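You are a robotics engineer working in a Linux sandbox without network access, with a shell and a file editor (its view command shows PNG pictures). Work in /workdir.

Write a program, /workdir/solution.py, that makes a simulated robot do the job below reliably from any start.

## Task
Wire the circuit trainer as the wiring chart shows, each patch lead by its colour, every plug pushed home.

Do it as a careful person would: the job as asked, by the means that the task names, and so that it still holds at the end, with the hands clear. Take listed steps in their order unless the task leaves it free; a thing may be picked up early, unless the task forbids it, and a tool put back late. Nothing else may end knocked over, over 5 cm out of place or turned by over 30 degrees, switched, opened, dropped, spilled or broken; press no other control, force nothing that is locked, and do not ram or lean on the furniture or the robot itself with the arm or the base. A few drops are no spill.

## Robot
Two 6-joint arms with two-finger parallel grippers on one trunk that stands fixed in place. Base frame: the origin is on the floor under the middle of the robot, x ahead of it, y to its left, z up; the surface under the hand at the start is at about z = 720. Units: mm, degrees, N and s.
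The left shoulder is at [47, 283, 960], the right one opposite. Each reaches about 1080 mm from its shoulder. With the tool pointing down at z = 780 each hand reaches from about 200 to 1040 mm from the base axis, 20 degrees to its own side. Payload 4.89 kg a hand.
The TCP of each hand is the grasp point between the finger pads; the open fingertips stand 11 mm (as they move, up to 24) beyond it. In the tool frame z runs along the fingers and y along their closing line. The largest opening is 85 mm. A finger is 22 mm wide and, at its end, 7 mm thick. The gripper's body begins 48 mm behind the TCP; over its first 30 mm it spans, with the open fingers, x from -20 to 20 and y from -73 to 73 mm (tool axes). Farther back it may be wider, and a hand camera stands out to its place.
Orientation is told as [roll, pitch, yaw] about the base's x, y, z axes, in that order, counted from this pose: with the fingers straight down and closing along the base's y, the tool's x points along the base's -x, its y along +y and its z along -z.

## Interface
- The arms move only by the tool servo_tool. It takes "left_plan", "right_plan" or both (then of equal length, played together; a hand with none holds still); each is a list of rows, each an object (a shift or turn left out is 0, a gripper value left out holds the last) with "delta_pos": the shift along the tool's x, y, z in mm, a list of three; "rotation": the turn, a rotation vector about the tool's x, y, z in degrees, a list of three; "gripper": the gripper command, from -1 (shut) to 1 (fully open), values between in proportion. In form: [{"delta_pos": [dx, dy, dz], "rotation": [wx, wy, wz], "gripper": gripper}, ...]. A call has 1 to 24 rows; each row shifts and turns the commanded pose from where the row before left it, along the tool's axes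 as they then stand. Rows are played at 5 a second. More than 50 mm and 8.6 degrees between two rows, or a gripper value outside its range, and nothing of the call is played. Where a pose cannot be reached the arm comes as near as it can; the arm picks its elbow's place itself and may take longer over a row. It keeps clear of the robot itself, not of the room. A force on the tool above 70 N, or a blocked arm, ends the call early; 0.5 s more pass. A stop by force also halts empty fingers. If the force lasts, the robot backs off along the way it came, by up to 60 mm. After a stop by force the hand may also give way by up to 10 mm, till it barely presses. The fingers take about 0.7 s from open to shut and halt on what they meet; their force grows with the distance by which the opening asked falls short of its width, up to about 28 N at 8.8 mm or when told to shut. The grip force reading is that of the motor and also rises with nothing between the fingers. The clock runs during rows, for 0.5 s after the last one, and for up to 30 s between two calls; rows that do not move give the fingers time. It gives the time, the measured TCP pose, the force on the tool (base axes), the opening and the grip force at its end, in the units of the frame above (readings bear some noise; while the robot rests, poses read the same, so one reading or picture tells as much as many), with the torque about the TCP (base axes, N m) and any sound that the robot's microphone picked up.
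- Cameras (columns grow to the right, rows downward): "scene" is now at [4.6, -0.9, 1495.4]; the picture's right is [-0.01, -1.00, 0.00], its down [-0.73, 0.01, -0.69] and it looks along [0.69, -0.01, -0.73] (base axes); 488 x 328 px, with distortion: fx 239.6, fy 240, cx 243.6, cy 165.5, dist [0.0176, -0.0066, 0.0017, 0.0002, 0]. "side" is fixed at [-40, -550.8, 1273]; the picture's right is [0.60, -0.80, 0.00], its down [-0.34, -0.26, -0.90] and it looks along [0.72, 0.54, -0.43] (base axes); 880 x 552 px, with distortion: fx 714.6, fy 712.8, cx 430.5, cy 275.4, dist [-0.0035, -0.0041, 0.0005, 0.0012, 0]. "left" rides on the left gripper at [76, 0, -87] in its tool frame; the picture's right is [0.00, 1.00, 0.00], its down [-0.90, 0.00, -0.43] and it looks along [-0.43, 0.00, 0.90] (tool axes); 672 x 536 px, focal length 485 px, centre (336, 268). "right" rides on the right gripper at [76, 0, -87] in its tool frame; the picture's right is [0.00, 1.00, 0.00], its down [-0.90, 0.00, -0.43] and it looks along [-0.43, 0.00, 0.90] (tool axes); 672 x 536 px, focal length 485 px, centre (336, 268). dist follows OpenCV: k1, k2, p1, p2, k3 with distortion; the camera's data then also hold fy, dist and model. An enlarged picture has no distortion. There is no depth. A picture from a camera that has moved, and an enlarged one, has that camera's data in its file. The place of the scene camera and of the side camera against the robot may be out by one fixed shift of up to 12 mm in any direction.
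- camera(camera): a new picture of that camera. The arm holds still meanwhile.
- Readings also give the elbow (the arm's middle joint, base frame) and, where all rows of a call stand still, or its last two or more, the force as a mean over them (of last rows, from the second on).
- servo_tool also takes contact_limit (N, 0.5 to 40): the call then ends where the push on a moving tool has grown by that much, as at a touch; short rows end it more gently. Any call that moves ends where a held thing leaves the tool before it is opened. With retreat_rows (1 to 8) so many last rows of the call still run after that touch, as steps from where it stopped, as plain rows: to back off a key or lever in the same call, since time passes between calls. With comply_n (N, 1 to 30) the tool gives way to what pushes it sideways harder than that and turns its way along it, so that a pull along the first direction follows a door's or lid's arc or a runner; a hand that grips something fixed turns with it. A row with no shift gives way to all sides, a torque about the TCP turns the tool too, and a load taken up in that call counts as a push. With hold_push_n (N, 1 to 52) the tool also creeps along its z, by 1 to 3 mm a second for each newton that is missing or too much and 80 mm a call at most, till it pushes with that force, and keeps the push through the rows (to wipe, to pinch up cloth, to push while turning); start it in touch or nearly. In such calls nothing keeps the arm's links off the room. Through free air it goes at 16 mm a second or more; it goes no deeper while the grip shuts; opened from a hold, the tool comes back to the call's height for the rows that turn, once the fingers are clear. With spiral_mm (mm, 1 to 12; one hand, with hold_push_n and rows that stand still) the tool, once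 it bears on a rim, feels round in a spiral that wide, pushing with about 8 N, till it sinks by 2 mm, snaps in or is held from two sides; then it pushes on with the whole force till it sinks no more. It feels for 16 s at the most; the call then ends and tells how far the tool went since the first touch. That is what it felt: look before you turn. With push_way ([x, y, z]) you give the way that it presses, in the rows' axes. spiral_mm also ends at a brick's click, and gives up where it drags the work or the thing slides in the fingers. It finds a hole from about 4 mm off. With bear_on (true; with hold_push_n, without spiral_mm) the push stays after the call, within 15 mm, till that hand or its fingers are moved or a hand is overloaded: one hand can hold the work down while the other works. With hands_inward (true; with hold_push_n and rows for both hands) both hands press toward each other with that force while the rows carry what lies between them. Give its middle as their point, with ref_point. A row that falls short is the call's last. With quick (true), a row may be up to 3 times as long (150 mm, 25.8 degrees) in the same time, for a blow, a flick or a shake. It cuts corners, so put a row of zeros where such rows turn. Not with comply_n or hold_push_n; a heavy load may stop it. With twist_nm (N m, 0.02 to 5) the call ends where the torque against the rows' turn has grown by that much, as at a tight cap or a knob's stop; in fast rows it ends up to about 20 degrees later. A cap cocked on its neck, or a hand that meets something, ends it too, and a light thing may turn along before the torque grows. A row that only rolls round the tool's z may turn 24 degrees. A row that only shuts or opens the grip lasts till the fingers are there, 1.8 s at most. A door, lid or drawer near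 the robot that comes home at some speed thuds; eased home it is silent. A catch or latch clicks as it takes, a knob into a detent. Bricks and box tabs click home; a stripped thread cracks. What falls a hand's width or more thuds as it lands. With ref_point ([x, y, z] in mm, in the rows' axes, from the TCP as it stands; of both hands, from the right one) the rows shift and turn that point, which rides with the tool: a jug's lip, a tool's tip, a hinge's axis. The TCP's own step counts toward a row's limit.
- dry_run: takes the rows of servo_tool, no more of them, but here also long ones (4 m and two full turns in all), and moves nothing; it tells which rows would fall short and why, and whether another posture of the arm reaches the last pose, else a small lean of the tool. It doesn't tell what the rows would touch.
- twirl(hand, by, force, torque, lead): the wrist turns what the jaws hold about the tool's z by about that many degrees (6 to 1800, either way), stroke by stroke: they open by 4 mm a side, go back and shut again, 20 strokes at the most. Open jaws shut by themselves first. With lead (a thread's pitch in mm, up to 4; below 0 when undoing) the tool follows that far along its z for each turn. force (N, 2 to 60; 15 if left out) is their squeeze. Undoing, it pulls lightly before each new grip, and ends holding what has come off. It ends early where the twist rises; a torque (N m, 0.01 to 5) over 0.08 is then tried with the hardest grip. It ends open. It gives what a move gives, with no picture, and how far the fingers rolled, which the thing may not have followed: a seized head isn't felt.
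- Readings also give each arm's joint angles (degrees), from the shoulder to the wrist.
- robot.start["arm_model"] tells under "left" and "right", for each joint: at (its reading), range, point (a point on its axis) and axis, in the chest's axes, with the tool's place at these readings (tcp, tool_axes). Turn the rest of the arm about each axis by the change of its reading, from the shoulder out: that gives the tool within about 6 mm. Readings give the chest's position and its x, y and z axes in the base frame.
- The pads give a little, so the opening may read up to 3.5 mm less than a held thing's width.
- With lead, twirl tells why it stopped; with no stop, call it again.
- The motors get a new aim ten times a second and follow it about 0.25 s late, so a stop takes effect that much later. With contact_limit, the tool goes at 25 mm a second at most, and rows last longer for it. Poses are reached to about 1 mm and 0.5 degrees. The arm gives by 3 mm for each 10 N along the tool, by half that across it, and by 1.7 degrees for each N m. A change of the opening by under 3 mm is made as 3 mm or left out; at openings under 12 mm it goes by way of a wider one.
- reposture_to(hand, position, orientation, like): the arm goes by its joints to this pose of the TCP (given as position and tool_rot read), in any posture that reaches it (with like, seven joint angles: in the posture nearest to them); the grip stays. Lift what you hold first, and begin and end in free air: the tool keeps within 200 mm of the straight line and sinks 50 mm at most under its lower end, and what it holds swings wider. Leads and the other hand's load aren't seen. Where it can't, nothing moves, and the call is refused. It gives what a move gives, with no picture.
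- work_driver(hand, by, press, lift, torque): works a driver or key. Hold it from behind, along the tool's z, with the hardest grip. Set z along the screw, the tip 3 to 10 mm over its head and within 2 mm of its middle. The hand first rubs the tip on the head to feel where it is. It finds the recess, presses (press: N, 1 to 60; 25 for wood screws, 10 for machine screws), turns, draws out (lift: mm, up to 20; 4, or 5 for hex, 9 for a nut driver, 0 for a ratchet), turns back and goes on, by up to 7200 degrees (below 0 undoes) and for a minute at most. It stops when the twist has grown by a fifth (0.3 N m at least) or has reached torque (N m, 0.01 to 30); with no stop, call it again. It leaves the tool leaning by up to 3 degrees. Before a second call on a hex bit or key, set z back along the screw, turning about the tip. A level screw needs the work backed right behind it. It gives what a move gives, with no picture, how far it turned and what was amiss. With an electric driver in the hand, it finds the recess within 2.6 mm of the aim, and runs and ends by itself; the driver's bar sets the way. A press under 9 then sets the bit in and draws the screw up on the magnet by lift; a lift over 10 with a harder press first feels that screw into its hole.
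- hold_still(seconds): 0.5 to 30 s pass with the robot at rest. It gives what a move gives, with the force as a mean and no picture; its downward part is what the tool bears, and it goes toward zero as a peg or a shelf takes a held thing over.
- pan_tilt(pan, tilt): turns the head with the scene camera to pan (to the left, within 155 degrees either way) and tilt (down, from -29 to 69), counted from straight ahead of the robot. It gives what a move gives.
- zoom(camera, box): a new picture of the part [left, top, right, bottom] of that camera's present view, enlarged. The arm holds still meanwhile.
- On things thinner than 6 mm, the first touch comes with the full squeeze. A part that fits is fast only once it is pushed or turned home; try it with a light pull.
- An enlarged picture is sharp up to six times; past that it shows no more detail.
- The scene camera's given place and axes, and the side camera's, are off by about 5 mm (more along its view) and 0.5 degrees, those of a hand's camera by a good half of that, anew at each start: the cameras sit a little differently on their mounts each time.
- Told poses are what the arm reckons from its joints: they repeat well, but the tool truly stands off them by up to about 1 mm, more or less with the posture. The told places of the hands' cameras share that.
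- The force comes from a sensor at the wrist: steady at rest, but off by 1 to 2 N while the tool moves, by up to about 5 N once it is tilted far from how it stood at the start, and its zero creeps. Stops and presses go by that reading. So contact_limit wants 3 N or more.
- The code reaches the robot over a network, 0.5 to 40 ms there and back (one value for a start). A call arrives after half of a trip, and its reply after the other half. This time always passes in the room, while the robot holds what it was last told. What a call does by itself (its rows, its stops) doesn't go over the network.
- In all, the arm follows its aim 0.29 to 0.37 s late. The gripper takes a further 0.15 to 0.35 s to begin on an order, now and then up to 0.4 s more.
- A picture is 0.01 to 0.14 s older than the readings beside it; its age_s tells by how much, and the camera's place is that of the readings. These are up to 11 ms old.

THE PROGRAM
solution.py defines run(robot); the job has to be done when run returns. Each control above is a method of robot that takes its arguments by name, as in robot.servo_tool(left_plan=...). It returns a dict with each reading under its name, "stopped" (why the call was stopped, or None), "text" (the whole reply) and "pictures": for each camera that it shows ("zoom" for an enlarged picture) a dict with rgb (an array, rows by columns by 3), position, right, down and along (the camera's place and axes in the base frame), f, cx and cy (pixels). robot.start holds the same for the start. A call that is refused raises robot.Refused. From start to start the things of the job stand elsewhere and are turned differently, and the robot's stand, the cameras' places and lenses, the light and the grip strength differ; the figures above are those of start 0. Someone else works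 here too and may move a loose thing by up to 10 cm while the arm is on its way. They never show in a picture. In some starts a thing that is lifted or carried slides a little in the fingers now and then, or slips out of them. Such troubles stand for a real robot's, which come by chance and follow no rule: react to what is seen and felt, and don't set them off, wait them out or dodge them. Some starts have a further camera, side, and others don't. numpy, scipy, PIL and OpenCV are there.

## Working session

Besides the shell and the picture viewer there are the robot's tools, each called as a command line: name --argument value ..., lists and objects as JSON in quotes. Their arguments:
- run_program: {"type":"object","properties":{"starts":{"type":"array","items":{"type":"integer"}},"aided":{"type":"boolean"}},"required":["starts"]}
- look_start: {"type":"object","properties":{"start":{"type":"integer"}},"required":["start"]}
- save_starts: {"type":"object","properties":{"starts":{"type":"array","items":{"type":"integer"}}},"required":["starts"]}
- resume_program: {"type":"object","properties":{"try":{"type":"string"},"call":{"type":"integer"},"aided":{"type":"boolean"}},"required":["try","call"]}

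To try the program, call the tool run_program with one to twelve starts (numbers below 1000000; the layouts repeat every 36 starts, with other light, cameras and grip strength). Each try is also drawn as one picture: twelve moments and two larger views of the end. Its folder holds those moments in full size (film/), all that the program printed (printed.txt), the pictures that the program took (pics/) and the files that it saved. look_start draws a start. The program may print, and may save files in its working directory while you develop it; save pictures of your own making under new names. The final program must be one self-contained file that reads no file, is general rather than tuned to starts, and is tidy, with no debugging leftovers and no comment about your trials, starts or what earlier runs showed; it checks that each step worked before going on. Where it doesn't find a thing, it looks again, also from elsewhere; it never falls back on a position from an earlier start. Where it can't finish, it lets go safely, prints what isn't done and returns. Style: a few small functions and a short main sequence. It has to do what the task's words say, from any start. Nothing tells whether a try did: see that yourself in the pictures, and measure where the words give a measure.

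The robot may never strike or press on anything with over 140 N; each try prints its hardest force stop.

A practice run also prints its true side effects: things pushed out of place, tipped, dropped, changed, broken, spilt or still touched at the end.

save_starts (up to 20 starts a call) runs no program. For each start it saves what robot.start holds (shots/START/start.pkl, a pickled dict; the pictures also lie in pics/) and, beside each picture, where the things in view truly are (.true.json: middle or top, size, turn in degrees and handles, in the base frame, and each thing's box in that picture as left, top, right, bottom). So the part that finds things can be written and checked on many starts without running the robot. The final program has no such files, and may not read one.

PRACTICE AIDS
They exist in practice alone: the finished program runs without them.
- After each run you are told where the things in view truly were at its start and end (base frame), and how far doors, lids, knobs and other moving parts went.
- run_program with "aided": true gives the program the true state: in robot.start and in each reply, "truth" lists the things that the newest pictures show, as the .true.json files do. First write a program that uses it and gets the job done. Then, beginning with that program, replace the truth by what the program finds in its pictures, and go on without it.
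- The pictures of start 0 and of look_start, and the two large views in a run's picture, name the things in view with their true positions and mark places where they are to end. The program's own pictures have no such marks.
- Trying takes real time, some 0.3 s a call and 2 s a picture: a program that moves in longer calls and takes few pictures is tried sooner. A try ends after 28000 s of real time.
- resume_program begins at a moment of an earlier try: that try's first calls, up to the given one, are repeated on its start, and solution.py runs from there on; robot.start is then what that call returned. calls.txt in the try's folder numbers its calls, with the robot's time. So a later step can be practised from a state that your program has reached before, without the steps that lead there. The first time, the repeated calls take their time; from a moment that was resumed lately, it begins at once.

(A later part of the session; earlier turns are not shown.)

```bash
cd /workdir && ls && wc -l src/*.py && cat dev/mk.sh && cat dev/exp.py dev/exp1.py && cat dev/dbg.py
```

```text
__pycache__
dev
pics
runs
shots
solution.py
src
start0
  308 src/a_base.py
  162 src/b_hand.py
  171 src/c_view.py
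  305 src/d_plug.py
  192 src/e_plan.py
  189 src/f_work.py
  300 src/g_job.py
 1627 total
#!/bin/bash
cd /workdir; cat src/*.py dev/dbg.py $1 > solution.py; python -m py_compile solution.py && python -m pyflakes solution.py 2>/dev/null | head
def restore(robot, name, call, home=None):
    """Job as it was at the last check_panel/best_plan/carry_out before that call."""
    D = pickle.load(open('/workdir/runs/%s/dbg.pkl' % name, 'rb'))
    import glob
    for p in sorted(glob.glob('/workdir/runs/%s/dbg_v*.pkl' % name)): D['views'] += pickle.load(open(p, 'rb'))
    def back(x):
        if isinstance(x, tuple) and x and isinstance(x[0], str):
            if x[0] in ('Job', 'Hand', 'Room'): return x
            return globals()[x[0]](*[back(y) for y in x[1:]])
        return [back(y) for y in x] if isinstance(x, list) else x
    jobs = [e for e in D['events'] if e['args'] and isinstance(e['args'][0], tuple) and e['args'][0][0] == 'Job']
    e = [e for e in jobs if e['n'] <= call][-1]; J = e['args'][0]
    rb = Spy(robot); now = robot.start
    rb.start = dict(D['start'], pictures=pickle.load(open('/workdir/shots/0/start.pkl', 'rb'))['pictures'])
    job = Job(rb); r = J[1]
    room = job.room = Room(Pose(*r[1]), Pose(*r[2])); room.plugged = set(r[3]); room.prints = r[4]
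    if len(r) > 5: room.slid = Pose(*r[5])
    for h in job.hands:
        h.reply = now; h.aim = h.pose; h.opening = 0.0 if h.width < 14.5 else float(round(h.width))
        v = [v for v in D['views'] if v['side'] == h.side][8]; told, cam = Pose(*v['told']), Pose(*v['camera'])
        h.mount = np.r_[told.local(cam.p[None])[0], Rotation.from_matrix(told.R.T @ cam.R).as_rotvec(degrees=True)]; h.white = v['white']
        own = [x['args'][0] for x in jobs if x['args'][0][5][1] == h.side]
        h.kit = Pose(*own[0][1][1]) if own else room.kit
        if J[5][1] == h.side: job.hand = h
    job.on_panel = J[2]; job.moves = Counter(J[4]); job.home = set(room.plugged if home is None else home)
    job.wiring = {'red': ('L', '95'), 'black': ('13', '96'), 'yellow': ('A1', '14'), 'blue': ('N', 'A2')}
    DBG['n'] = call
    plans = [x for x in D['events'] if x['name'] == 'carry_out' and x['n'] <= call]
    plan = back(plans[-1]['args'][2]) if plans else None
    if plan: plan = plan._replace(hand=[h for h in job.hands if h.side == plan.hand[1]][0])
    return job, plan
def run(robot):
    try: body(robot)
    except Exception: print(traceback.format_exc()); builtins.print(traceback.format_exc()[-600:])
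    dump(START)
START = {}

def fresh(robot, start):
    """A new Job in a resumed state."""
    rb = Spy(robot); now = robot.start
    rb.start = pickle.load(open('/workdir/shots/%d/start.pkl' % start, 'rb')); START.update(rb.start)
    job = Job(rb)
    for h in job.hands: h.reply = now; h.aim = h.pose; h.opening = 0.0 if h.width < 14.5 else float(round(h.width))
    return job
def body(robot):
    job = fresh(robot, 72)
    job.get_ready(); job.home |= job.room.plugged
    room = job.room; job.last_seen['yellow'] = room.kit.point([87, -182, -37])
    for k in range(2):
        job.attempt(job.advance, 'yellow')


import pickle, time, builtins, traceback, os
np.set_printoptions(suppress=True, precision=2, linewidth=200)
LOG = open('dbg.txt', 'w')
DBG = {'t': 0.0, 'n': 0, 'truth': [], 'views': [], 'events': []}
LAST = [None, 0]
def print(*a, **k):
    if a and str(a[0]).startswith('Trying'):
        LAST[1] = LAST[1] + 1 if LAST[0] == DBG['n'] else 0; LAST[0] = DBG['n']
        if LAST[1] > 3: return
    builtins.print('%6.1f #%d' % (DBG['t'], DBG['n']), *[round(float(x), 2) if isinstance(x, (float, np.floating)) else x for x in a], file=LOG, flush=True)
class Spy:
    def __init__(self, robot): self.r = robot; self.start = robot.start; self.Refused = robot.Refused
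    def __getattr__(self, name):
        def call(**k):
            if DBG['t'] > 4200: raise RuntimeError('too long')
            r = getattr(self.r, name)(**k)
            DBG['t'] = r.get('t', DBG['t']); DBG['n'] += 1; DBG['text'] = r['text']
            if r.get('pictures') and 'truth' in r: DBG['truth'] = r['truth']
            if 'heard' in r['text']: print('      heard' if 'snap' in r['text'] else '  heard', r['text'].split('heard')[1][:40].split('\n')[0])
            if r.get('stopped') and 'force on the tool changed' not in r['stopped']: print('  STOP', r['stopped'][:100 + 150 * ('passed' in r['stopped'])])
            return r
        return call
_vi = View.__init__
def _view_init(self, picture, hand=None):
    _vi(self, picture, hand); self.id = len(DBG['views']); self.truth = DBG['truth']; self.t = DBG['t']
    DBG['views'].append(dict({k: v for k, v in vars(self).items() if k != 'maps'}, told=tuple(self.told), camera=tuple(self.camera),
        rgb=cv2.imencode('.jpg', np.asarray(picture['rgb'], np.uint8), [1, 98, cv2.IMWRITE_JPEG_SAMPLING_FACTOR, cv2.IMWRITE_JPEG_SAMPLING_FACTOR_444])[1]))
View.__init__ = _view_init
def plain(x):
    if isinstance(x, View): return x.id
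    if isinstance(x, Room): return ('Room', tuple(x.kit), tuple(x.chart), set(x.plugged), x.prints, tuple(x.slid))
    if isinstance(x, Hand): return ('Hand', x.side, tuple(x.aim), x.opening, x.load)
    if isinstance(x, Job): return ('Job', plain(x.room), plain(x.on_panel), plain(x.failed), dict(x.moves), plain(x.hand))
    if isinstance(x, (Pose, Plug, Grasp, Plan)): return (type(x).__name__,) + tuple(plain(y) for y in x)
    if isinstance(x, (list, tuple)): return [plain(y) for y in x]
    if isinstance(x, dict): return {k: plain(v) for k, v in x.items()}
    return x
def truth_of(view, colour, plug):
    T = [t for t in view.truth if t['name'] == colour + ' patch plug']
    if not T: return ''
    t = min(T, key=lambda t: norm(plug.centre + 7 * plug.pin - t['centre']))
    return 'err %.0f' % norm(plug.centre + 7 * plug.pin - t['centre'])
def spy(owner, name, after=None, before=None):
    f = owner[name] if isinstance(owner, dict) else getattr(owner, name)
    def g(*a, **k):
        e = dict(name=name, t=DBG['t'], n=DBG['n'], args=plain(a), v=len(DBG['views'])); DBG['events'].append(e); e['i'] = len(DBG['events']) - 1
        if before: before(e, *a)
        r = f(*a, **k); e['out'] = plain(r)
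        if after: after(e, r, *a)
        return r
    if isinstance(owner, dict): owner[name] = g
    else: setattr(owner, name, g)
def ints(v): return ','.join('%.0f' % x for x in v)
def _lp(e, r, job, views, colour, spot):
    K = job.room.kit
    print('e%d' % e['i'], colour, 'v%d+%d' % (views[0].id, len(views)), '@' + ints(K.local(spot[None])[0, :2]), ' | '.join('%s pin %s s%.2f %s' % (ints(K.local(p.centre[None])[0]), ints(10 * p.pin @ K.R), p.score, truth_of(views[-1], colour, p)) for p in r))
def _co(e, job, colour, plan, *a):
    h = plan.plug.within(plan.grasp.pose)
    print('e%d PLAN' % e['i'], plan.hand.side[0], colour, ints(job.room.kit.local(plan.plug.centre[None])[0]), '->', plan.terminal, 'slack %.0f' % plan.grasp.slack if plan.grasp.slack else 'lean %d' % np.degrees(np.arctan2(h.pin[0], h.pin[2])),
          'cost %.1f/%.1f tilt %d' % (plan.cost, plan.grasp.cost, between(plan.grasp.pose.R[:, 2], -UP)))
def _cp(e, r, job):
    near = {n: len(job.covering(c, n)) for c in COLOURS for n in job.wanted(c)}
    print('e%d PANEL v%d' % (e['i'], e['v']), 'home', ''.join(n + ' ' for n in sorted(job.home)), ''.join('PROUD ' + n for n in job.room.plugged - job.home), ' '.join('cov %s:%d' % x for x in near.items() if x[1]), 'slid ' + ints(place_of(job.room.slid)) if norm(job.room.slid.p) > 1.5 else '')
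def _sp(e, r, views, room, colour, name):
    if name in room.plugged or r[0] > 0.2: print('      stand', name, 'fill %.2f s%.2f' % (r[0], r[1].score), (r[1].centre - room.socket(name) - 17 * UP).round(1))
def _la(e, r, hand, room, colour, plug, *a):
    class V: truth = DBG['truth']
    print('    look e%d v%d' % (e['i'], e['v']), ((r.centre - plug.centre) @ hand.pose.R).round(1), 'ang %.0f s%.2f' % (between(r.pin, plug.pin), r.score), truth_of(V, colour, r))
spy(Job, 'loose_plugs', _lp); spy(Job, 'carry_out', before=_co); spy(Job, 'best_plan'); spy(Job, 'check_panel', _cp)
G = globals(); spy(G, 'look_again', _la); spy(G, 'standing_plug', _sp)
spy(G, 'sweep_aside', before=lambda e, hand, room, name, *a: print('e%d SWEEP' % e['i'], name))
def _si(e, r, hand, room, held, name):
    d = hand.pose.point(held.tip) - room.socket(name); y = hand.pose.R[:, 1]
    print('  set in', name, 'pecks', (DBG['n'] - e['n'] - 1) // 3, 'at %.1f %.1f depth %.1f' % (d @ np.cross(y, UP), d @ y, -d[2]), 'boot', ints(10 * hand.pose.R @ held.boot @ room.kit.R))
spy(G, 'set_in', _si)
spy(G, 'let_go', before=lambda e, hand, opening: opening == 28 and print('  laid at', ints(hand.kit.local(hand.pose.p[None])[0]), 'tilt %d' % between(hand.pose.R[:, 2], -UP)))
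_play = Hand.play
def play(self, rows, **k):
    r = _play(self, rows, **k)
    if self.opening == 0 and (abs(self.force[2]) > 10 or 'gripper' in rows[0]): print('      force', self.force, 'z %.1f' % (self.pose.p[2] - (self.kit.p[2] if self.kit else 773) - 58.1), 'w', self.width)
    return r
Hand.play = play
_go = Hand.go
def go(self, path, **k):
    _go(self, path, **k)
    d = self.aim.p - path.p[-1]
    if norm(d) > 1.5: print('    drift', d.round(1))
Hand.go = go
_reaches = Hand.reaches
def reaches(self, path):
    r = _reaches(self, path)
    if not r: print('    dry:', DBG['text'][:200].replace('\n', ' '))
    return r
Hand.reaches = reaches
_run = run
def run(robot):
    t0 = time.time()
    try: _run(Spy(robot))
    except Exception: print(traceback.format_exc()); builtins.print(traceback.format_exc()[-300:])
    print('real %.0f cpu %.0f' % (time.time() - t0, time.process_time()))
    dump(robot.start)
def dump(start):
    for k in range(0, len(DBG['views']), 80): pickle.dump(DBG['views'][k:k + 80], open('dbg_v%02d.pkl' % (k // 80), 'wb'))
    pickle.dump(dict(DBG, views=[], start={k: v for k, v in start.items() if k != 'pictures'}), open('dbg.pkl', 'wb'))
spy(G, 'unhook', before=lambda e, hand, room, anchor: print('  UNHOOK at', ints(room.kit.local(hand.pose.p[None])[0]), 'F', ints(hand.force), 'anchor', ints(room.kit.local(anchor[None])[0])),
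    after=lambda e, r, hand, room, anchor: print('    drawn to', ints(room.kit.local(hand.pose.p[None])[0]), 'F', ints(hand.force)))
```

```bash
cd /workdir && cat src/a_base.py src/b_hand.py
```

```text
"""Wires the circuit trainer as its wiring chart shows.

The hand cameras are calibrated on the trainer's sockets and the chart is read. Then, plug by
plug: find it from several views, take it so that it can be stood upright, set its pin into
the socket and press it home from above. A plug that lies too awkwardly for that is first
drawn into the open by its cord. Lengths are in mm, angles in degrees, forces in N.
"""
from collections import Counter, namedtuple
from functools import lru_cache
from itertools import combinations, product

import cv2
import numpy as np
from scipy import ndimage
from scipy.optimize import least_squares
from scipy.sparse.csgraph import dijkstra
from scipy.spatial import ConvexHull, cKDTree
from scipy.spatial.transform import Rotation

UP = np.array([0.0, 0.0, 1.0])
SIDE = {"left": 1, "right": -1}

# The kit's frame: origin in the middle of the panel's face, x towards the devices, y to the left.
# The trainer stands loose on its board; the panel's frame, which is the kit's at first, slides with it.
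TERMINALS = ("L", "95", "97", "13", "A1", "N", "96", "98", "14", "A2")
TERMINAL_INKS = ("red", "black", "black", "green", "yellow", "blue", "black", "black", "green", "yellow")
SOCKETS = np.array([[x, y, 0.0] for x in (-18, -62) for y in (125, 55, 5, -60, -125)])
SOCKET_RADIUS = 8.5
TABLE_Z, PANEL_HEIGHT, BOARD_Z = 720.0, 53.0, -44.0
BOARD_BOXES = np.array([
    [[-900, -1200, -90], [900, 1200, -PANEL_HEIGHT]],  # table
    [[-220, -370, -90], [110, 370, BOARD_Z]],          # board
    [[40, 175, -90], [70, 355, -26]],                  # racks
    [[40, -355, -90], [70, -175, -26]]])
TRAINER_BOXES = np.array([
    [[-90, -160, -90], [90, 160, 0]],        # case
    [[21, 8, -9], [80, 59, 53]],             # relay
    [[21, -151, -9], [82, -99, 53]],         # contactor
    [[37, 112, -9], [63, 138, 17]],          # lamp
    [[34, -76, -9], [66, -42, 18]]], float)  # start button
SURROUNDINGS = np.array([
    [[125, -1200, 600], [900, 1200, 1200]],          # wall shelves
    [[415, -1200, -90], [900, 1200, 1200]]], float)  # wall

# The chart's frame: origin in the middle of the card's lower edge, x into the card, z up along it.
CHART_RINGS = np.array([[0.0, y, z] for z in (194, 105) for y in (151, 62, -3, -85, -168)])
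CHART_BOX = np.array([[-3.0, -213, -10], [40, 213, 305]])
CHART_LEAN = 30.0
COLOURS = ("red", "black", "yellow", "blue")

# A plug, measured from the middle of its body along its axis; the cord leaves sideways by a boot.
PLUG_RADIUS, PLUG_HALF, PIN_LENGTH = 6.5, 17.0, 14.0
BOOT_AT, BOOT_END, CORD_LENGTH = 7.0, 17.0, 350.0

# The hand, in the tool's frame.
PAD_HALF, PAD_END = 11.0, 24.4
CAMERA_AT = np.array([76.0, 0.0, -87.0])
CAMERA_AXES = np.array([[0.0, -0.9033, -0.429], [1.0, 0.0, 0.0], [0.0, -0.429, 0.9033]])
TOOL_DOWN = np.diag([-1.0, 1.0, -1.0])
GUARD = 12.0          # the push at which a careful move stops
CARRY_HEIGHT = 115.0  # of the hand over the panel

# Where a survey looks from: the camera's lean towards the robot and towards its own side.
VIEWPOINTS = ((27, 0), (6, 25), (-13, 0), (6, -25), (0, 0), (30, -28), (30, 28), (42, 0), (15, 12), (15, -12))
FURTHER_VIEWPOINTS = ((30, 28), (0, 0), (-18, 22), (30, -28), (-18, -22), (0, 40), (42, 0), (0, -40), (-28, 0))


class Trouble(Exception):
    """A step did not work."""


class NoWay(Trouble):
    """A hand cannot get to where it is wanted."""


class Lost(Trouble):
    """None of a lead's loose plugs can be found and reached."""


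# ---------------------------------------------------------------- geometry

def unit(v):
    v = np.asarray(v, float)
    return v / np.maximum(np.linalg.norm(v, axis=-1, keepdims=True), 1e-9)


def dot(a, b):
    return np.sum(a * b, axis=-1)


def norm(v):
    return np.linalg.norm(v, axis=-1)


def between(a, b):
    return np.degrees(np.arctan2(norm(np.cross(a, b)), dot(a, b)))


def wrap(angle):
    return (angle + 180.0) % 360.0 - 180.0


def turn(vector):
    return Rotation.from_rotvec(vector, degrees=True).as_matrix()


def spin(angle):
    return turn(np.multiply.outer(angle, UP))


def square_to(v, axis):
    return unit(v - axis * dot(v, axis)[..., None])


def swing(a, b, most=180.0):
    """The shortest turn that takes direction a to direction b, or only so much of it."""
    return turn(unit(np.cross(a, b)) * np.minimum(between(a, b), most)[..., None])


def around(axis, count):
    """Evenly spread directions square to an axis."""
    first = square_to(np.eye(3)[np.argmin(np.abs(axis))], axis)
    angle = np.linspace(0, 2 * np.pi, count, endpoint=False)[:, None]
    return first * np.cos(angle) + np.cross(axis, first) * np.sin(angle)


def grid(*ranges):
    return np.stack(np.meshgrid(*ranges, indexing="ij"), -1).reshape(-1, len(ranges))


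def box_distance(points, box):
    over = np.abs(points - box.mean(0).astype(points.dtype)) - ((box[1] - box[0]) / 2).astype(points.dtype)
    x, y, z = np.moveaxis(over, -1, 0)
    outside = np.sqrt(np.maximum(x, 0) ** 2 + np.maximum(y, 0) ** 2 + np.maximum(z, 0) ** 2)
    return outside + np.minimum(np.maximum(np.maximum(x, y), z), 0)


class Pose(namedtuple("Pose", "p R")):
    """A place and its axes, or a stack of them."""

    def world(self, points):
        return self.p[..., None, :] + np.asarray(points, float) @ np.swapaxes(self.R, -1, -2)

    def point(self, point):
        return self.p + self.R @ np.asarray(point, float)

    def local(self, points):
        return (points - self.p[..., None, :]) @ self.R

    def shifted(self, by):
        return Pose(self.p + by, self.R)

    def back(self, by):
        return Pose(self.p - by * self.R[..., 2], self.R)

    def pick(self, index):
        return Pose(self.p[index], self.R[index])


def stack(poses):
    return Pose(np.concatenate([pose.p.reshape(-1, 3) for pose in poses]),
                np.concatenate([pose.R.reshape(-1, 3, 3) for pose in poses]))


def stretch(start, goal, step, laps=0):
    """Poses on the straight way to a goal; the tool rolls the short way, or by so many laps more."""
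    swung = Rotation.from_matrix(swing(start.R[:, 2], goal.R[:, 2])).as_rotvec(degrees=True)
    rest = (turn(swung) @ start.R).T @ goal.R
    roll = np.degrees(np.arctan2(rest[1, 0], rest[0, 0])) + 360 * laps
    count = int(max(1, np.ceil(norm(goal.p - start.p) / step), np.ceil(np.hypot(norm(swung), roll) / 8)))
    share = np.arange(1, count + 1) / count
    return Pose(start.p + np.outer(share, goal.p - start.p), turn(np.outer(share, swung)) @ start.R @ spin(share * roll))


def halved(path):
    """The poses of a path after its first, and those half-way between them."""
    turns = Rotation.from_matrix(path.R[1:] @ np.swapaxes(path.R[:-1], 1, 2)).as_rotvec(degrees=True)
    return stack([path.pick(slice(1, None)), Pose((path.p[1:] + path.p[:-1]) / 2, turn(turns / 2) @ path.R[:-1])])


def remounted(camera, mount):
    return Pose(camera.point(mount[:3]), camera.R @ turn(mount[3:]))


# ---------------------------------------------------------------- the arm and what it must keep clear of

class Arm:
    """Closed-form kinematics of one arm, in the posture that it starts in."""

    def __init__(self, start, side):
        model, used = start["arm_model"][side], [0, 1, 3, 4, 5, 6]
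        chest = np.array(start["chest position"])
        point, axis = np.array(model["point"])[used] + chest, np.array(model["axis"])[used]
        tool = Pose(np.array(model["tcp"]) + chest, np.array(model["tool_axes"]).T)
        self.base, across = point[0], axis[1]
        self.hand_length = (tool.p - point[4]) @ tool.R[:, 2]
        wrist = tool.point([0, 0, -self.hand_length])
        links = np.array([point[2] - point[1], point[3] - point[2], wrist - point[4]])
        self.upper, self.fore, self.link = norm(np.cross(links, across))
        self.offset = (wrist - self.base) @ across
        self.sign = np.sign([axis[0, 2], 1, axis[2] @ across, axis[3] @ across,
                             axis[4] @ np.cross(across, UP), axis[5] @ tool.R[:, 2]])
        self.range = np.array(model["range"])[used]
        self.zero = np.array(model["at"])[used] - self.sign * self.angles(stack([tool]))[0][0]

    def angles(self, poses):
        tool = poses.R[..., 2]
        wrist = poses.p - self.hand_length * tool
        x, y, _ = (wrist - self.base).T
        heading = np.arctan2(y, x) - np.arcsin(np.clip(self.offset / np.hypot(x, y), -1, 1))
        out = np.stack([np.cos(heading), np.sin(heading), 0 * heading], -1)
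        across = np.cross(UP, out)
        link = unit(np.cross(tool, across))
        knuckle = wrist - self.link * link
        u, w = dot(knuckle - self.base, out), knuckle[:, 2] - self.base[2]
        bend = np.arccos(np.clip((u * u + w * w - self.upper ** 2 - self.fore ** 2) / (2 * self.upper * self.fore), -1, 1))
        lift = np.arctan2(u, w) - np.arctan2(self.fore * np.sin(bend), self.upper + self.fore * np.cos(bend))
        nod = np.arctan2(dot(link, out), link[:, 2]) - lift - bend
        sway = -np.arccos(np.clip(dot(tool, across), -1, 1))
        roll = np.arctan2(dot(link, poses.R[..., 1]), -dot(link, poses.R[..., 0]))
        spine = [wrist + 110 * tool, wrist + 55 * tool, wrist, wrist + 15 * link, knuckle,
                 knuckle - self.offset / 2 * across, knuckle - self.offset * across]
        return np.degrees(np.stack([heading, lift, bend, nod, sway, roll], -1)), np.stack(spine, 1)

    def solve(self, poses):
        """Joint angles, their least margin to a limit or a singular posture, and points along the wrist."""
        angles, spine = self.angles(poses)
        middle = self.range.mean(1)
        joints = middle + wrap(self.zero + self.sign * angles - middle)
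        to_limit = np.minimum(joints - self.range[:, 0], self.range[:, 1] - joints).min(1)
        to_singular = np.minimum(71 - np.abs(angles[:, 2] - 86), 68 - np.abs(angles[:, 4] + 90))
        return joints, np.minimum(to_limit, to_singular), spine


def hand_boxes(opening):
    """The hand as boxes in the tool's frame, each with the spacing at which it is probed."""
    gap = opening / 2
    end = PAD_END - 57 + np.sqrt(57 ** 2 - (gap - 6.5) ** 2)
    half = [([-PAD_HALF, gap, end - 14], [PAD_HALF, gap + 7, end], 4),
            ([-PAD_HALF, gap, end - 38], [PAD_HALF, gap + 7, end - 14], 12),
            ([-8, gap + 7, end - 38], [8, gap + 13, end - 6], 6),
            ([-15, gap, end - 70], [15, gap + 33, end - 40], 17),
            ([-21, 0, -95], [21, 64 + gap / 3, -52], 25)]
    mirrored = [([a[0], -b[1], a[2]], [b[0], -a[1], b[2]], spacing) for a, b, spacing in half]
    body = [([-58, -19, -130], [100, 19, -80], 25), ([-34, -38, -150], [34, 38, -92], 30)]
    return [(np.array([a, b], float), spacing) for a, b, spacing in half + mirrored + body]


@lru_cache
def hand_points(opening):
    points = []
    for box, spacing in hand_boxes(opening):
        filled = grid(*[np.linspace(a, b, int(np.ceil((b - a) / spacing)) + 1) for a, b in box.T])
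        points.append(filled[box_distance(filled, box) > -0.01])
    return np.concatenate(points)


def hand_distance(poses, opening, points):
    """For each pose and each point, how near the hand comes to the point."""
    local = poses.local(points).astype(np.float32)
    return np.min([box_distance(local, box) for box, _ in hand_boxes(opening)], 0)


class Room:
    """Where the kit, its panel and the chart stand, what is printed on the panel and which sockets hold a plug."""

    def __init__(self, kit, chart):
        self.kit, self.chart, self.prints, self.plugged = kit, chart, {}, set()
        self.slid = Pose(np.zeros(3), np.eye(3))

    @property
    def panel(self):
        return Pose(self.kit.point(self.slid.p), self.kit.R @ self.slid.R)

    def socket(self, name):
        return self.panel.point(SOCKETS[TERMINALS.index(name)])

    def kit_distance(self, points, fixed=BOARD_BOXES, loose=TRAINER_BOXES):
        """How far points are from these boxes of the kit and of the trainer."""
        on_kit, on_panel = (frame.local(points).astype(np.float32) for frame in (self.kit, self.panel))
        return np.min([box_distance(on_kit, box) for box in fixed] + [box_distance(on_panel, box) for box in loose], 0)

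    def ground(self, point):
        """The place on the kit's surface at a point's x and y."""
        column = np.array([[point[0], point[1], z] for z in np.arange(TABLE_Z - 5, TABLE_Z + 130, 0.5)])
        return column[np.argmax(self.kit_distance(column) > 0)]

    def lies_flat(self, point):
        """Whether a cord seen at this point lies on the table, the board or the panel."""
        return point[2] - 7 < self.ground(point)[2] < self.kit.p[2] + 1

    def chart_distance(self, points):
        return box_distance(self.chart.local(points), CHART_BOX)

    def distance(self, points):
        """How far points are from all that must not be hit, with some play at the sides."""
        plugs = [SOCKETS[TERMINALS.index(name)] + [[-6, -6, 0], [6, 6, 2 * PLUG_HALF]] for name in self.plugged]
        play = np.array([[-0.7, -0.7, 0], [0.7, 0.7, 0]])
        fixed, loose = np.array([*BOARD_BOXES, *SURROUNDINGS]) + play, np.array([*TRAINER_BOXES, *plugs]) + play
        return np.minimum(self.kit_distance(points, fixed, loose), self.chart_distance(points) - 2)

    def clearance(self, arm, poses, probes, play=4.0):
        """For each pose, the gap between these things and the arm with its probes; far below 0 where the joints lack play."""
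        _, margin, spine = arm.solve(poses)
        wrist = np.minimum(self.distance(spine) - [45, 48, 65, 65, 70, 60, 70], norm(spine[..., :2]) - 240).min(1)
        gap = np.where(margin > play, wrist, margin - 200)
        gap[gap > 0] = np.minimum(gap[gap > 0], self.distance(poses.pick(gap > 0).world(probes)).min(1))
        return gap


class Hand:
    """Moves one hand and takes its pictures."""

    def __init__(self, robot, side):
        self.robot, self.side, self.arm = robot, side, Arm(robot.start, side)
        self.reply, self.opening, self.load = robot.start, 85.0, np.zeros((0, 3))
        self.mount, self.white, self.kit = np.zeros(6), np.ones(3), None
        self.aim, self.rest = self.pose, Pose(np.array([400.0, 520.0 * SIDE[side], 1060.0]), TOOL_DOWN)

    @property
    def pose(self):
        turned = Rotation.from_euler("xyz", self.reply[self.side + "_tool_rot"], degrees=True).as_matrix()
        return Pose(np.array(self.reply[self.side + "_position"], float), turned @ TOOL_DOWN)

    @property
    def force(self):
        return np.array(self.reply[self.side + "_force"], float)

    @property
    def width(self):
        return self.reply[self.side + "_width"]

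    @property
    def holds(self):
        return len(self.load) > 0 and self.width > 0.6

    @property
    def probes(self):
        """Points on the hand and on what it holds, in the tool's frame."""
        return np.concatenate([hand_points(max(self.opening, 13.0)), self.load])

    def play(self, rows, **options):
        """Plays rows; tells why they were stopped, or None."""
        for first in range(0, len(rows), 24):
            self.reply = self.robot.servo_tool(**{self.side + "_plan": rows[first:first + 24]}, **options)
            if self.reply["stopped"]:
                self.aim = self.pose
                return self.reply["stopped"]
        return None

    def rows(self, path):
        before = stack([self.aim, path.pick(slice(-1))])
        shifts = np.einsum("nji,nj->ni", before.R, path.p - before.p)
        turns = Rotation.from_matrix(np.swapaxes(before.R, 1, 2) @ path.R).as_rotvec(degrees=True)
        return [{"delta_pos": shift.tolist(), "rotation": rotation.tolist()} for shift, rotation in zip(shifts, turns)]

    def reaches(self, path):
        """Whether the robot, which also keeps clear of itself, could follow a path."""
        rows = self.rows(path.pick(np.unique(np.linspace(0, len(path.p) - 1, 24).astype(int))))
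        return "every row is in reach" in self.robot.dry_run(**{self.side + "_plan": rows})["text"]

    def follow(self, path, rest=0, **options):
        rows, self.aim = self.rows(path), path.pick(-1)
        return self.play(rows + [{}] * rest, **options)

    def move(self, goal, step=40.0, **options):
        return self.follow(stretch(self.aim, goal, step), **options)

    def carefully(self, goal, step):
        stopped = self.move(goal, step, contact_limit=GUARD)
        if stopped:
            raise Trouble("the %s hand was %s" % (self.side, stopped))

    def rise(self, room, height, limit=GUARD):
        """Lifts the hand to that height, or as far as the arm has room and its joints have play."""
        path = stretch(self.aim, self.aim.shifted((height - self.aim.p[2]) * UP), 10)
        free = np.cumprod(room.clearance(self.arm, path, CAMERA_AT[None], 3) > 0) > 0
        if height > self.aim.p[2] and free.any():
            self.follow(path.pick(free), contact_limit=limit)

    def get_free(self, room):
        """Moves the hand a little way out of a place from which no clear way starts."""
        shifts = 60 * unit(grid([-1, 0, 1], [-1, 0, 1], [0, 1]))
        poses = stack([self.aim.shifted(shift) for shift in shifts] + [stretch(self.aim, self.rest, 60).pick(0)])
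        if room.clearance(self.arm, stack([self.aim]), self.probes, 2)[0] < 3:
            self.move(poses.pick(np.argmax(room.clearance(self.arm, poses, self.probes))), step=10, contact_limit=GUARD)

    def grip(self, opening):
        self.load = self.load[:0]
        if opening != self.opening:
            self.opening = opening
            self.play([{"gripper": opening / 42.5 - 1}])

    def route(self, room, goal, start=None, above=0.0, probes=None):
        """A clear path to the goal, or None: straight, or up, across (at least that high) and down."""
        start, probes = start or self.aim, self.probes if probes is None else probes
        at_start, at_goal = room.clearance(self.arm, stack([start, goal]), probes, 0)
        if at_start < -100 or at_goal < 0:
            return None
        margin = np.clip(min(at_start, at_goal) - 1, 0, 10)
        for lift, laps in product((0, 40, 100, 200), (0, 1, -1)):
            top = max(start.p[2], goal.p[2], above) + lift
            a, b = (pose.shifted(UP * (top - pose.p[2]) * (lift + above > 0)) for pose in (start, goal))
            legs = [stretch(start, a, 45), stretch(a, b, 45, laps), stretch(b, goal, 45)]
            path = stack([leg for leg, needed in zip(legs, (norm(a.p - start.p), 1, norm(b.p - goal.p))) if needed])
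            if np.abs(np.diff(self.arm.solve(stack([start, path]))[0], axis=0)).max() < 40:
                if room.clearance(self.arm, halved(stack([start, path])), probes, 1).min() > margin:
                    return path
        return None

    def way(self, room, goals, above=0.0):
        """A path to the first of these poses that the hand can get to."""
        for goal in goals:
            path = self.route(room, goal, above=above)
            if path and self.reaches(path):
                return path
        raise NoWay("there is no clear way for the %s hand" % self.side)

    def go(self, path, **options):
        """Follows a path and comes to rest in free air."""
        stopped = self.follow(path, rest=2, **options)
        self.aim = self.pose
        if stopped or norm(self.aim.p - path.p[-1]) > 15:
            raise Trouble("the %s hand did not arrive (%s)" % (self.side, stopped or "out of reach"))

    def tow(self, path, pull):
        """Follows a path in short pieces, so that a slight pull is told from what tilting does to the force reading."""
        for first in range(0, len(path.p), 4):
            piece = path.pick(slice(first, first + 4))
            self.go(piece, contact_limit=pull + 0.11 * between(piece.R[-1, 2], self.aim.R[2]))

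    def park(self, room):
        if norm(self.aim.p - self.rest.p) > 15:
            self.go(self.way(room, [self.rest]))

    def picture(self):
        return View(self.robot.camera(camera=self.side)["pictures"][self.side], self)

    def close_up(self, point, size):
        """An enlarged picture, that many mm wide, of a point in view."""
        camera = remounted(Pose(self.pose.point(CAMERA_AT), self.pose.R @ CAMERA_AXES), self.mount)
        lens, (x, y, z) = self.robot.start["pictures"][self.side], camera.local(point[None])[0]
        half, extent = lens["f"] * size / z / 2, np.array(lens["rgb"].shape[1::-1])
        middle = np.clip(lens["f"] * np.array([x, y]) / z + [lens["cx"], lens["cy"]], half, extent - half)
        box = np.r_[middle - half, middle + half].round().astype(int).tolist()
        return View(self.robot.zoom(camera=self.side, box=box)["pictures"]["zoom"], self)

    def look(self, room, target, lean, distance, yaws=(0, -25, 25, -50, 50)):
        """A picture of the target from that far, leaning by (towards the robot, to the left) degrees, or None."""
        along = turn([-lean[1], -lean[0], 0]) @ -UP
        if room.kit_distance(target - np.outer(np.arange(20, 200, 5), along)).min() < 0:
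            return None
        extras, yaws = grid([0, -30, 40, 90], yaws).T
        level = spin(yaws * SIDE[self.side]) @ TOOL_DOWN
        axes = swing(level @ CAMERA_AXES[:, 2], along) @ level
        goals = Pose(target - np.outer(distance + extras, along) - axes @ CAMERA_AT, axes)
        try:
            self.go(self.way(room, map(goals.pick, np.flatnonzero(room.clearance(self.arm, goals, self.probes) > 25))))
        except NoWay:
            return None
        return self.picture()

    def survey(self, room, target, distance, count=4, viewpoints=VIEWPOINTS):
        """Pictures of a place from several sides."""
        self.grip(85.0)
        views, target = [], room.ground(target) + 10 * UP
        for back, aside in viewpoints:
            view = len(views) < count and self.look(room, target, (back, aside * SIDE[self.side]), distance)
            views += [view] if view else []
        return views
```

```bash
cd /workdir && cat src/c_view.py
```

```text
# ---------------------------------------------------------------- pictures, the panel and the chart

class View:
    """A picture and the pinhole camera that took it."""

    def __init__(self, picture, hand=None):
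        self.rgb, self.f = np.asarray(picture["rgb"], np.float32), picture["f"]
        self.centre = np.array([picture["cx"], picture["cy"]]) - 0.5
        self.told = Pose(np.array(picture["position"]), np.stack([picture[k] for k in ("right", "down", "along")], 1))
        self.side, self.white, self.opening = (hand.side, hand.white, hand.width) if hand else (None, np.ones(3), None)
        self.camera, self.maps = remounted(self.told, hand.mount) if hand else self.told, {}

    @property
    def tool(self):
        axes = self.told.R @ CAMERA_AXES.T
        return Pose(self.told.p - axes @ CAMERA_AT, axes)

    def project(self, points):
        local = (points - self.camera.p) @ self.camera.R
        return self.f * local[..., :2] / np.maximum(local[..., 2:], 1) + self.centre

    def scale(self, points):
        """Pixels to the mm at these points."""
        return self.f / np.maximum((points - self.camera.p) @ self.camera.R[:, 2], 1)

    def sample(self, image, points, outside=0.0, order=1):
        pixels = self.project(points)
        return ndimage.map_coordinates(image, [pixels[..., 1], pixels[..., 0]], order=order, cval=outside)


def inks(rgb, window):
    """How much each pixel looks like each printing ink, judged against the white near it."""
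    size = (int(window) | 1,) * 2
    white = cv2.blur(cv2.dilate(cv2.blur(rgb, (3, 3)), np.ones(size, np.uint8)), size)
    r, g, b = np.moveaxis(rgb / (white + 5), -1, 0)
    found = {"red": (r - np.maximum(g, b)) / 0.45, "blue": (b - np.maximum(r, g)) / 0.2,
             "green": (g - np.maximum(r, b)) / 0.15, "yellow": np.minimum((g - b) / 0.35, (r - b) / 0.45)}
    found["black"] = (0.85 - np.maximum(np.maximum(r, g), b)) / 0.4 - np.maximum(found["blue"], 0)
    return {ink: np.clip(amount, 0, 1) for ink, amount in found.items()}


def standing_at(places, height, lean=0.0):
    """Poses from rows of x, y and yaw."""
    places = np.asarray(places, float)
    return Pose(np.concatenate([places[..., :2], np.full_like(places[..., :1], height)], -1),
                spin(places[..., 2]) @ turn([0, lean, 0]))


def find_marks(view, marks, height, lean, middle, reach):
    """The x, y and yaw at which the ten coloured terminal marks best fit the picture, and how well."""
    scale = view.scale(standing_at(middle, height, lean).point(marks.mean(0)))
    maps, best, quality = inks(view.rgb, 36 * scale), np.array(middle, float), 0.0
    weights = np.array([0.4 if ink == "black" else 1.0 for ink in TERMINAL_INKS])
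    for span, step in ((reach, (7, 7, 3)), ((12, 12, 5), (1, 1, 0.5))):
        places = best + grid(*[np.arange(-s, s + 0.1, d) for s, d in zip(span, step)])
        points = standing_at(places, height, lean).world(marks)
        spots = {ink: cv2.GaussianBlur(m, (0, 0), 6 * scale) - cv2.GaussianBlur(m, (0, 0), 16 * scale) for ink, m in maps.items()}
        found = np.stack([view.sample(spots[ink], points[:, i]) for i, ink in enumerate(TERMINAL_INKS)], 1)
        score = np.sqrt(np.clip(found, 0, 0.5)) @ weights / weights.sum()
        best, quality = places[np.argmax(score)], score.max()
    return best, quality


def socket_centre(view, guess):
    """Where the rim of a socket's disc puts its centre on the panel, or None if too little of it shows."""
    dimmest, rays, centre = view.rgb.min(2), around(UP, 48), guess.copy()
    for span in (4.5, 3.0, 1.5):
        radii = SOCKET_RADIUS + np.arange(-span, span, 0.1)
        profile = view.sample(dimmest, centre + rays[:, None] * radii[:, None], np.nan)
        rise = np.nan_to_num(profile[:, 8:] - profile[:, :-8])
        peak = np.maximum(rise - rise.max(1, keepdims=True) / 2, 0)
        seen = rise.max(1) > 8
        if seen.sum() < 26:
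            return None
        rim = (peak[seen] @ radii[4:-4]) / peak[seen].sum(1)
        fit = least_squares(lambda x: rim - rays[seen, :2] @ x[:2] - x[2], [0, 0, SOCKET_RADIUS], loss="cauchy", f_scale=0.3)
        centre[:2] += fit.x[:2]
    return centre if np.sum(np.abs(fit.fun) < 0.35) >= 26 and abs(fit.x[2] - SOCKET_RADIUS) < 0.9 else None


def seen_sockets(view, kit):
    centres = [socket_centre(view, guess) for guess in kit.world(SOCKETS)]
    return [(index, centre) for index, centre in enumerate(centres) if centre is not None]


def place_of(pose):
    return np.array([pose.p[0], pose.p[1], np.degrees(np.arctan2(-pose.R[0, 1], pose.R[1, 1]))])


def find_panel(view, kit, reach=(35, 35, 6)):
    """The kit's exact pose in a hand's picture and the sockets that show it, or None."""
    place, quality = find_marks(view, SOCKETS, kit.p[2], 0, place_of(kit), reach)
    seen = seen_sockets(view, standing_at(place, kit.p[2]))
    if len(seen) < 4:
        return None
    index, centres = (np.array(column) for column in zip(*seen))
    fit = least_squares(lambda x: (standing_at(x, kit.p[2]).world(SOCKETS[index]) - centres).ravel(), place, loss="soft_l1")
    return standing_at(fit.x, kit.p[2]), index, view.project(centres)


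def calibrate(hand, room):
    """Finds how the hand's camera truly sits, what white looks like to it, and the kit's pose."""
    side, sightings = SIDE[hand.side], []
    for lean, distance, yaw in (((20, 0), 330, 0), ((45, 0), 250, 0), ((25, 30 * side), 250, -50),
                                ((5, 10 * side), 230, -100), ((15, -20 * side), 280, 40), ((20, 0), 260, 0)):
        view = hand.look(room, room.kit.point(SOCKETS.mean(0)), lean, distance, yaws=(yaw, 0.7 * yaw))
        found = view and find_panel(view, room.kit)
        if found:
            room.kit = found[0]
            sightings.append((view, found[1], found[2]))

    def misfit(x):
        sockets = standing_at(x[6:9], x[9]).world(SOCKETS)
        for view, _, _ in sightings:
            view.camera = remounted(view.told, x[:6])
        return np.concatenate([(view.project(sockets[index]) - pixels).ravel() for view, index, pixels in sightings])

    if len(sightings) < 4:
        raise Trouble("the panel was not seen well enough")
    fit = least_squares(misfit, np.r_[hand.mount, place_of(room.kit), room.kit.p[2]], loss="soft_l1")
    if np.percentile(np.abs(fit.fun), 85) > 1.5:
        raise Trouble("the views of the panel disagree")
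    hand.mount = fit.x[:6]
    hand.kit = room.kit = standing_at(fit.x[6:9], fit.x[9])
    view, face = sightings[0][0], room.kit.world(grid(np.arange(-80, 0, 5), np.arange(-150, 150, 5), [0]))
    white = np.array([np.median(view.sample(view.rgb[..., c], face)) for c in range(3)])
    hand.white = white / white.mean()


def find_room(robot):
    """The kit and the chart, roughly, as the head camera shows them."""
    for pan, tilt in ((None, None), (0, 44), (15, 44), (-15, 44), (0, 32)):
        if pan is not None:
            robot.pan_tilt(pan=pan, tilt=tilt)
        view = View(robot.zoom(camera="scene", box=[122, 40, 366, 204])["pictures"]["zoom"])
        kit, kit_quality = find_marks(view, SOCKETS, TABLE_Z + PANEL_HEIGHT, 0, (620, 0, 0), (280, 320, 24))
        chart, chart_quality = find_marks(view, CHART_RINGS, TABLE_Z, CHART_LEAN, kit + (200, 0, 0), (150, 280, 36))
        if min(kit_quality, chart_quality) > 0.45:
            return Room(standing_at(kit, TABLE_Z + PANEL_HEIGHT), standing_at(chart, TABLE_Z, CHART_LEAN))
    raise Trouble("the trainer and its chart were not found")


def drawn_wire(view, chart, ink):
    """The two terminals that a line of this ink joins, straight or by a square detour, or None."""
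    best, ends = 20, None
    for (first, a), (second, b) in combinations(zip(TERMINALS, CHART_RINGS), 2):
        for detour in np.r_[0, -60:-20:3, 21:61:3] if a[2] == b[2] else [0]:
            corners = [a, a + detour * UP, b + detour * UP, b]
            line = np.concatenate([np.linspace(p, q, int(norm(q - p) / 2)) for p, q in zip(corners, corners[1:])])
            inked = view.sample(ink, chart.world(line[norm(line[:, None] - CHART_RINGS).min(1) > 12])) > 0.4
            score = 2 * inked.sum() - 10 * (~inked).sum()
            if score > best:
                best, ends = score, (first, second)
    return ends


def read_chart(hand, room):
    """The pair of terminals for each colour; also settles where the chart stands."""
    for lean in ((48, 10), (40, -15), (55, 25), (35, 0)):
        view = hand.look(room, room.chart.point([0, 0, 165]), (lean[0], lean[1] * SIDE[hand.side]), 480)
        if view is None:
            continue
        place, quality = find_marks(view, CHART_RINGS, TABLE_Z, CHART_LEAN, place_of(room.chart), (49, 49, 9))
        if quality > 0.5:
            room.chart = standing_at(place, TABLE_Z, CHART_LEAN)
            maps = inks(view.rgb, 36 * view.scale(room.chart.point([0, 0, 150])))
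            wiring = {colour: drawn_wire(view, room.chart, cv2.dilate(maps[colour], None)) for colour in COLOURS}
            if all(wiring.values()) and len(set(sum(wiring.values(), ()))) == 2 * len(COLOURS):
                return wiring
    raise Trouble("the chart could not be read")
```

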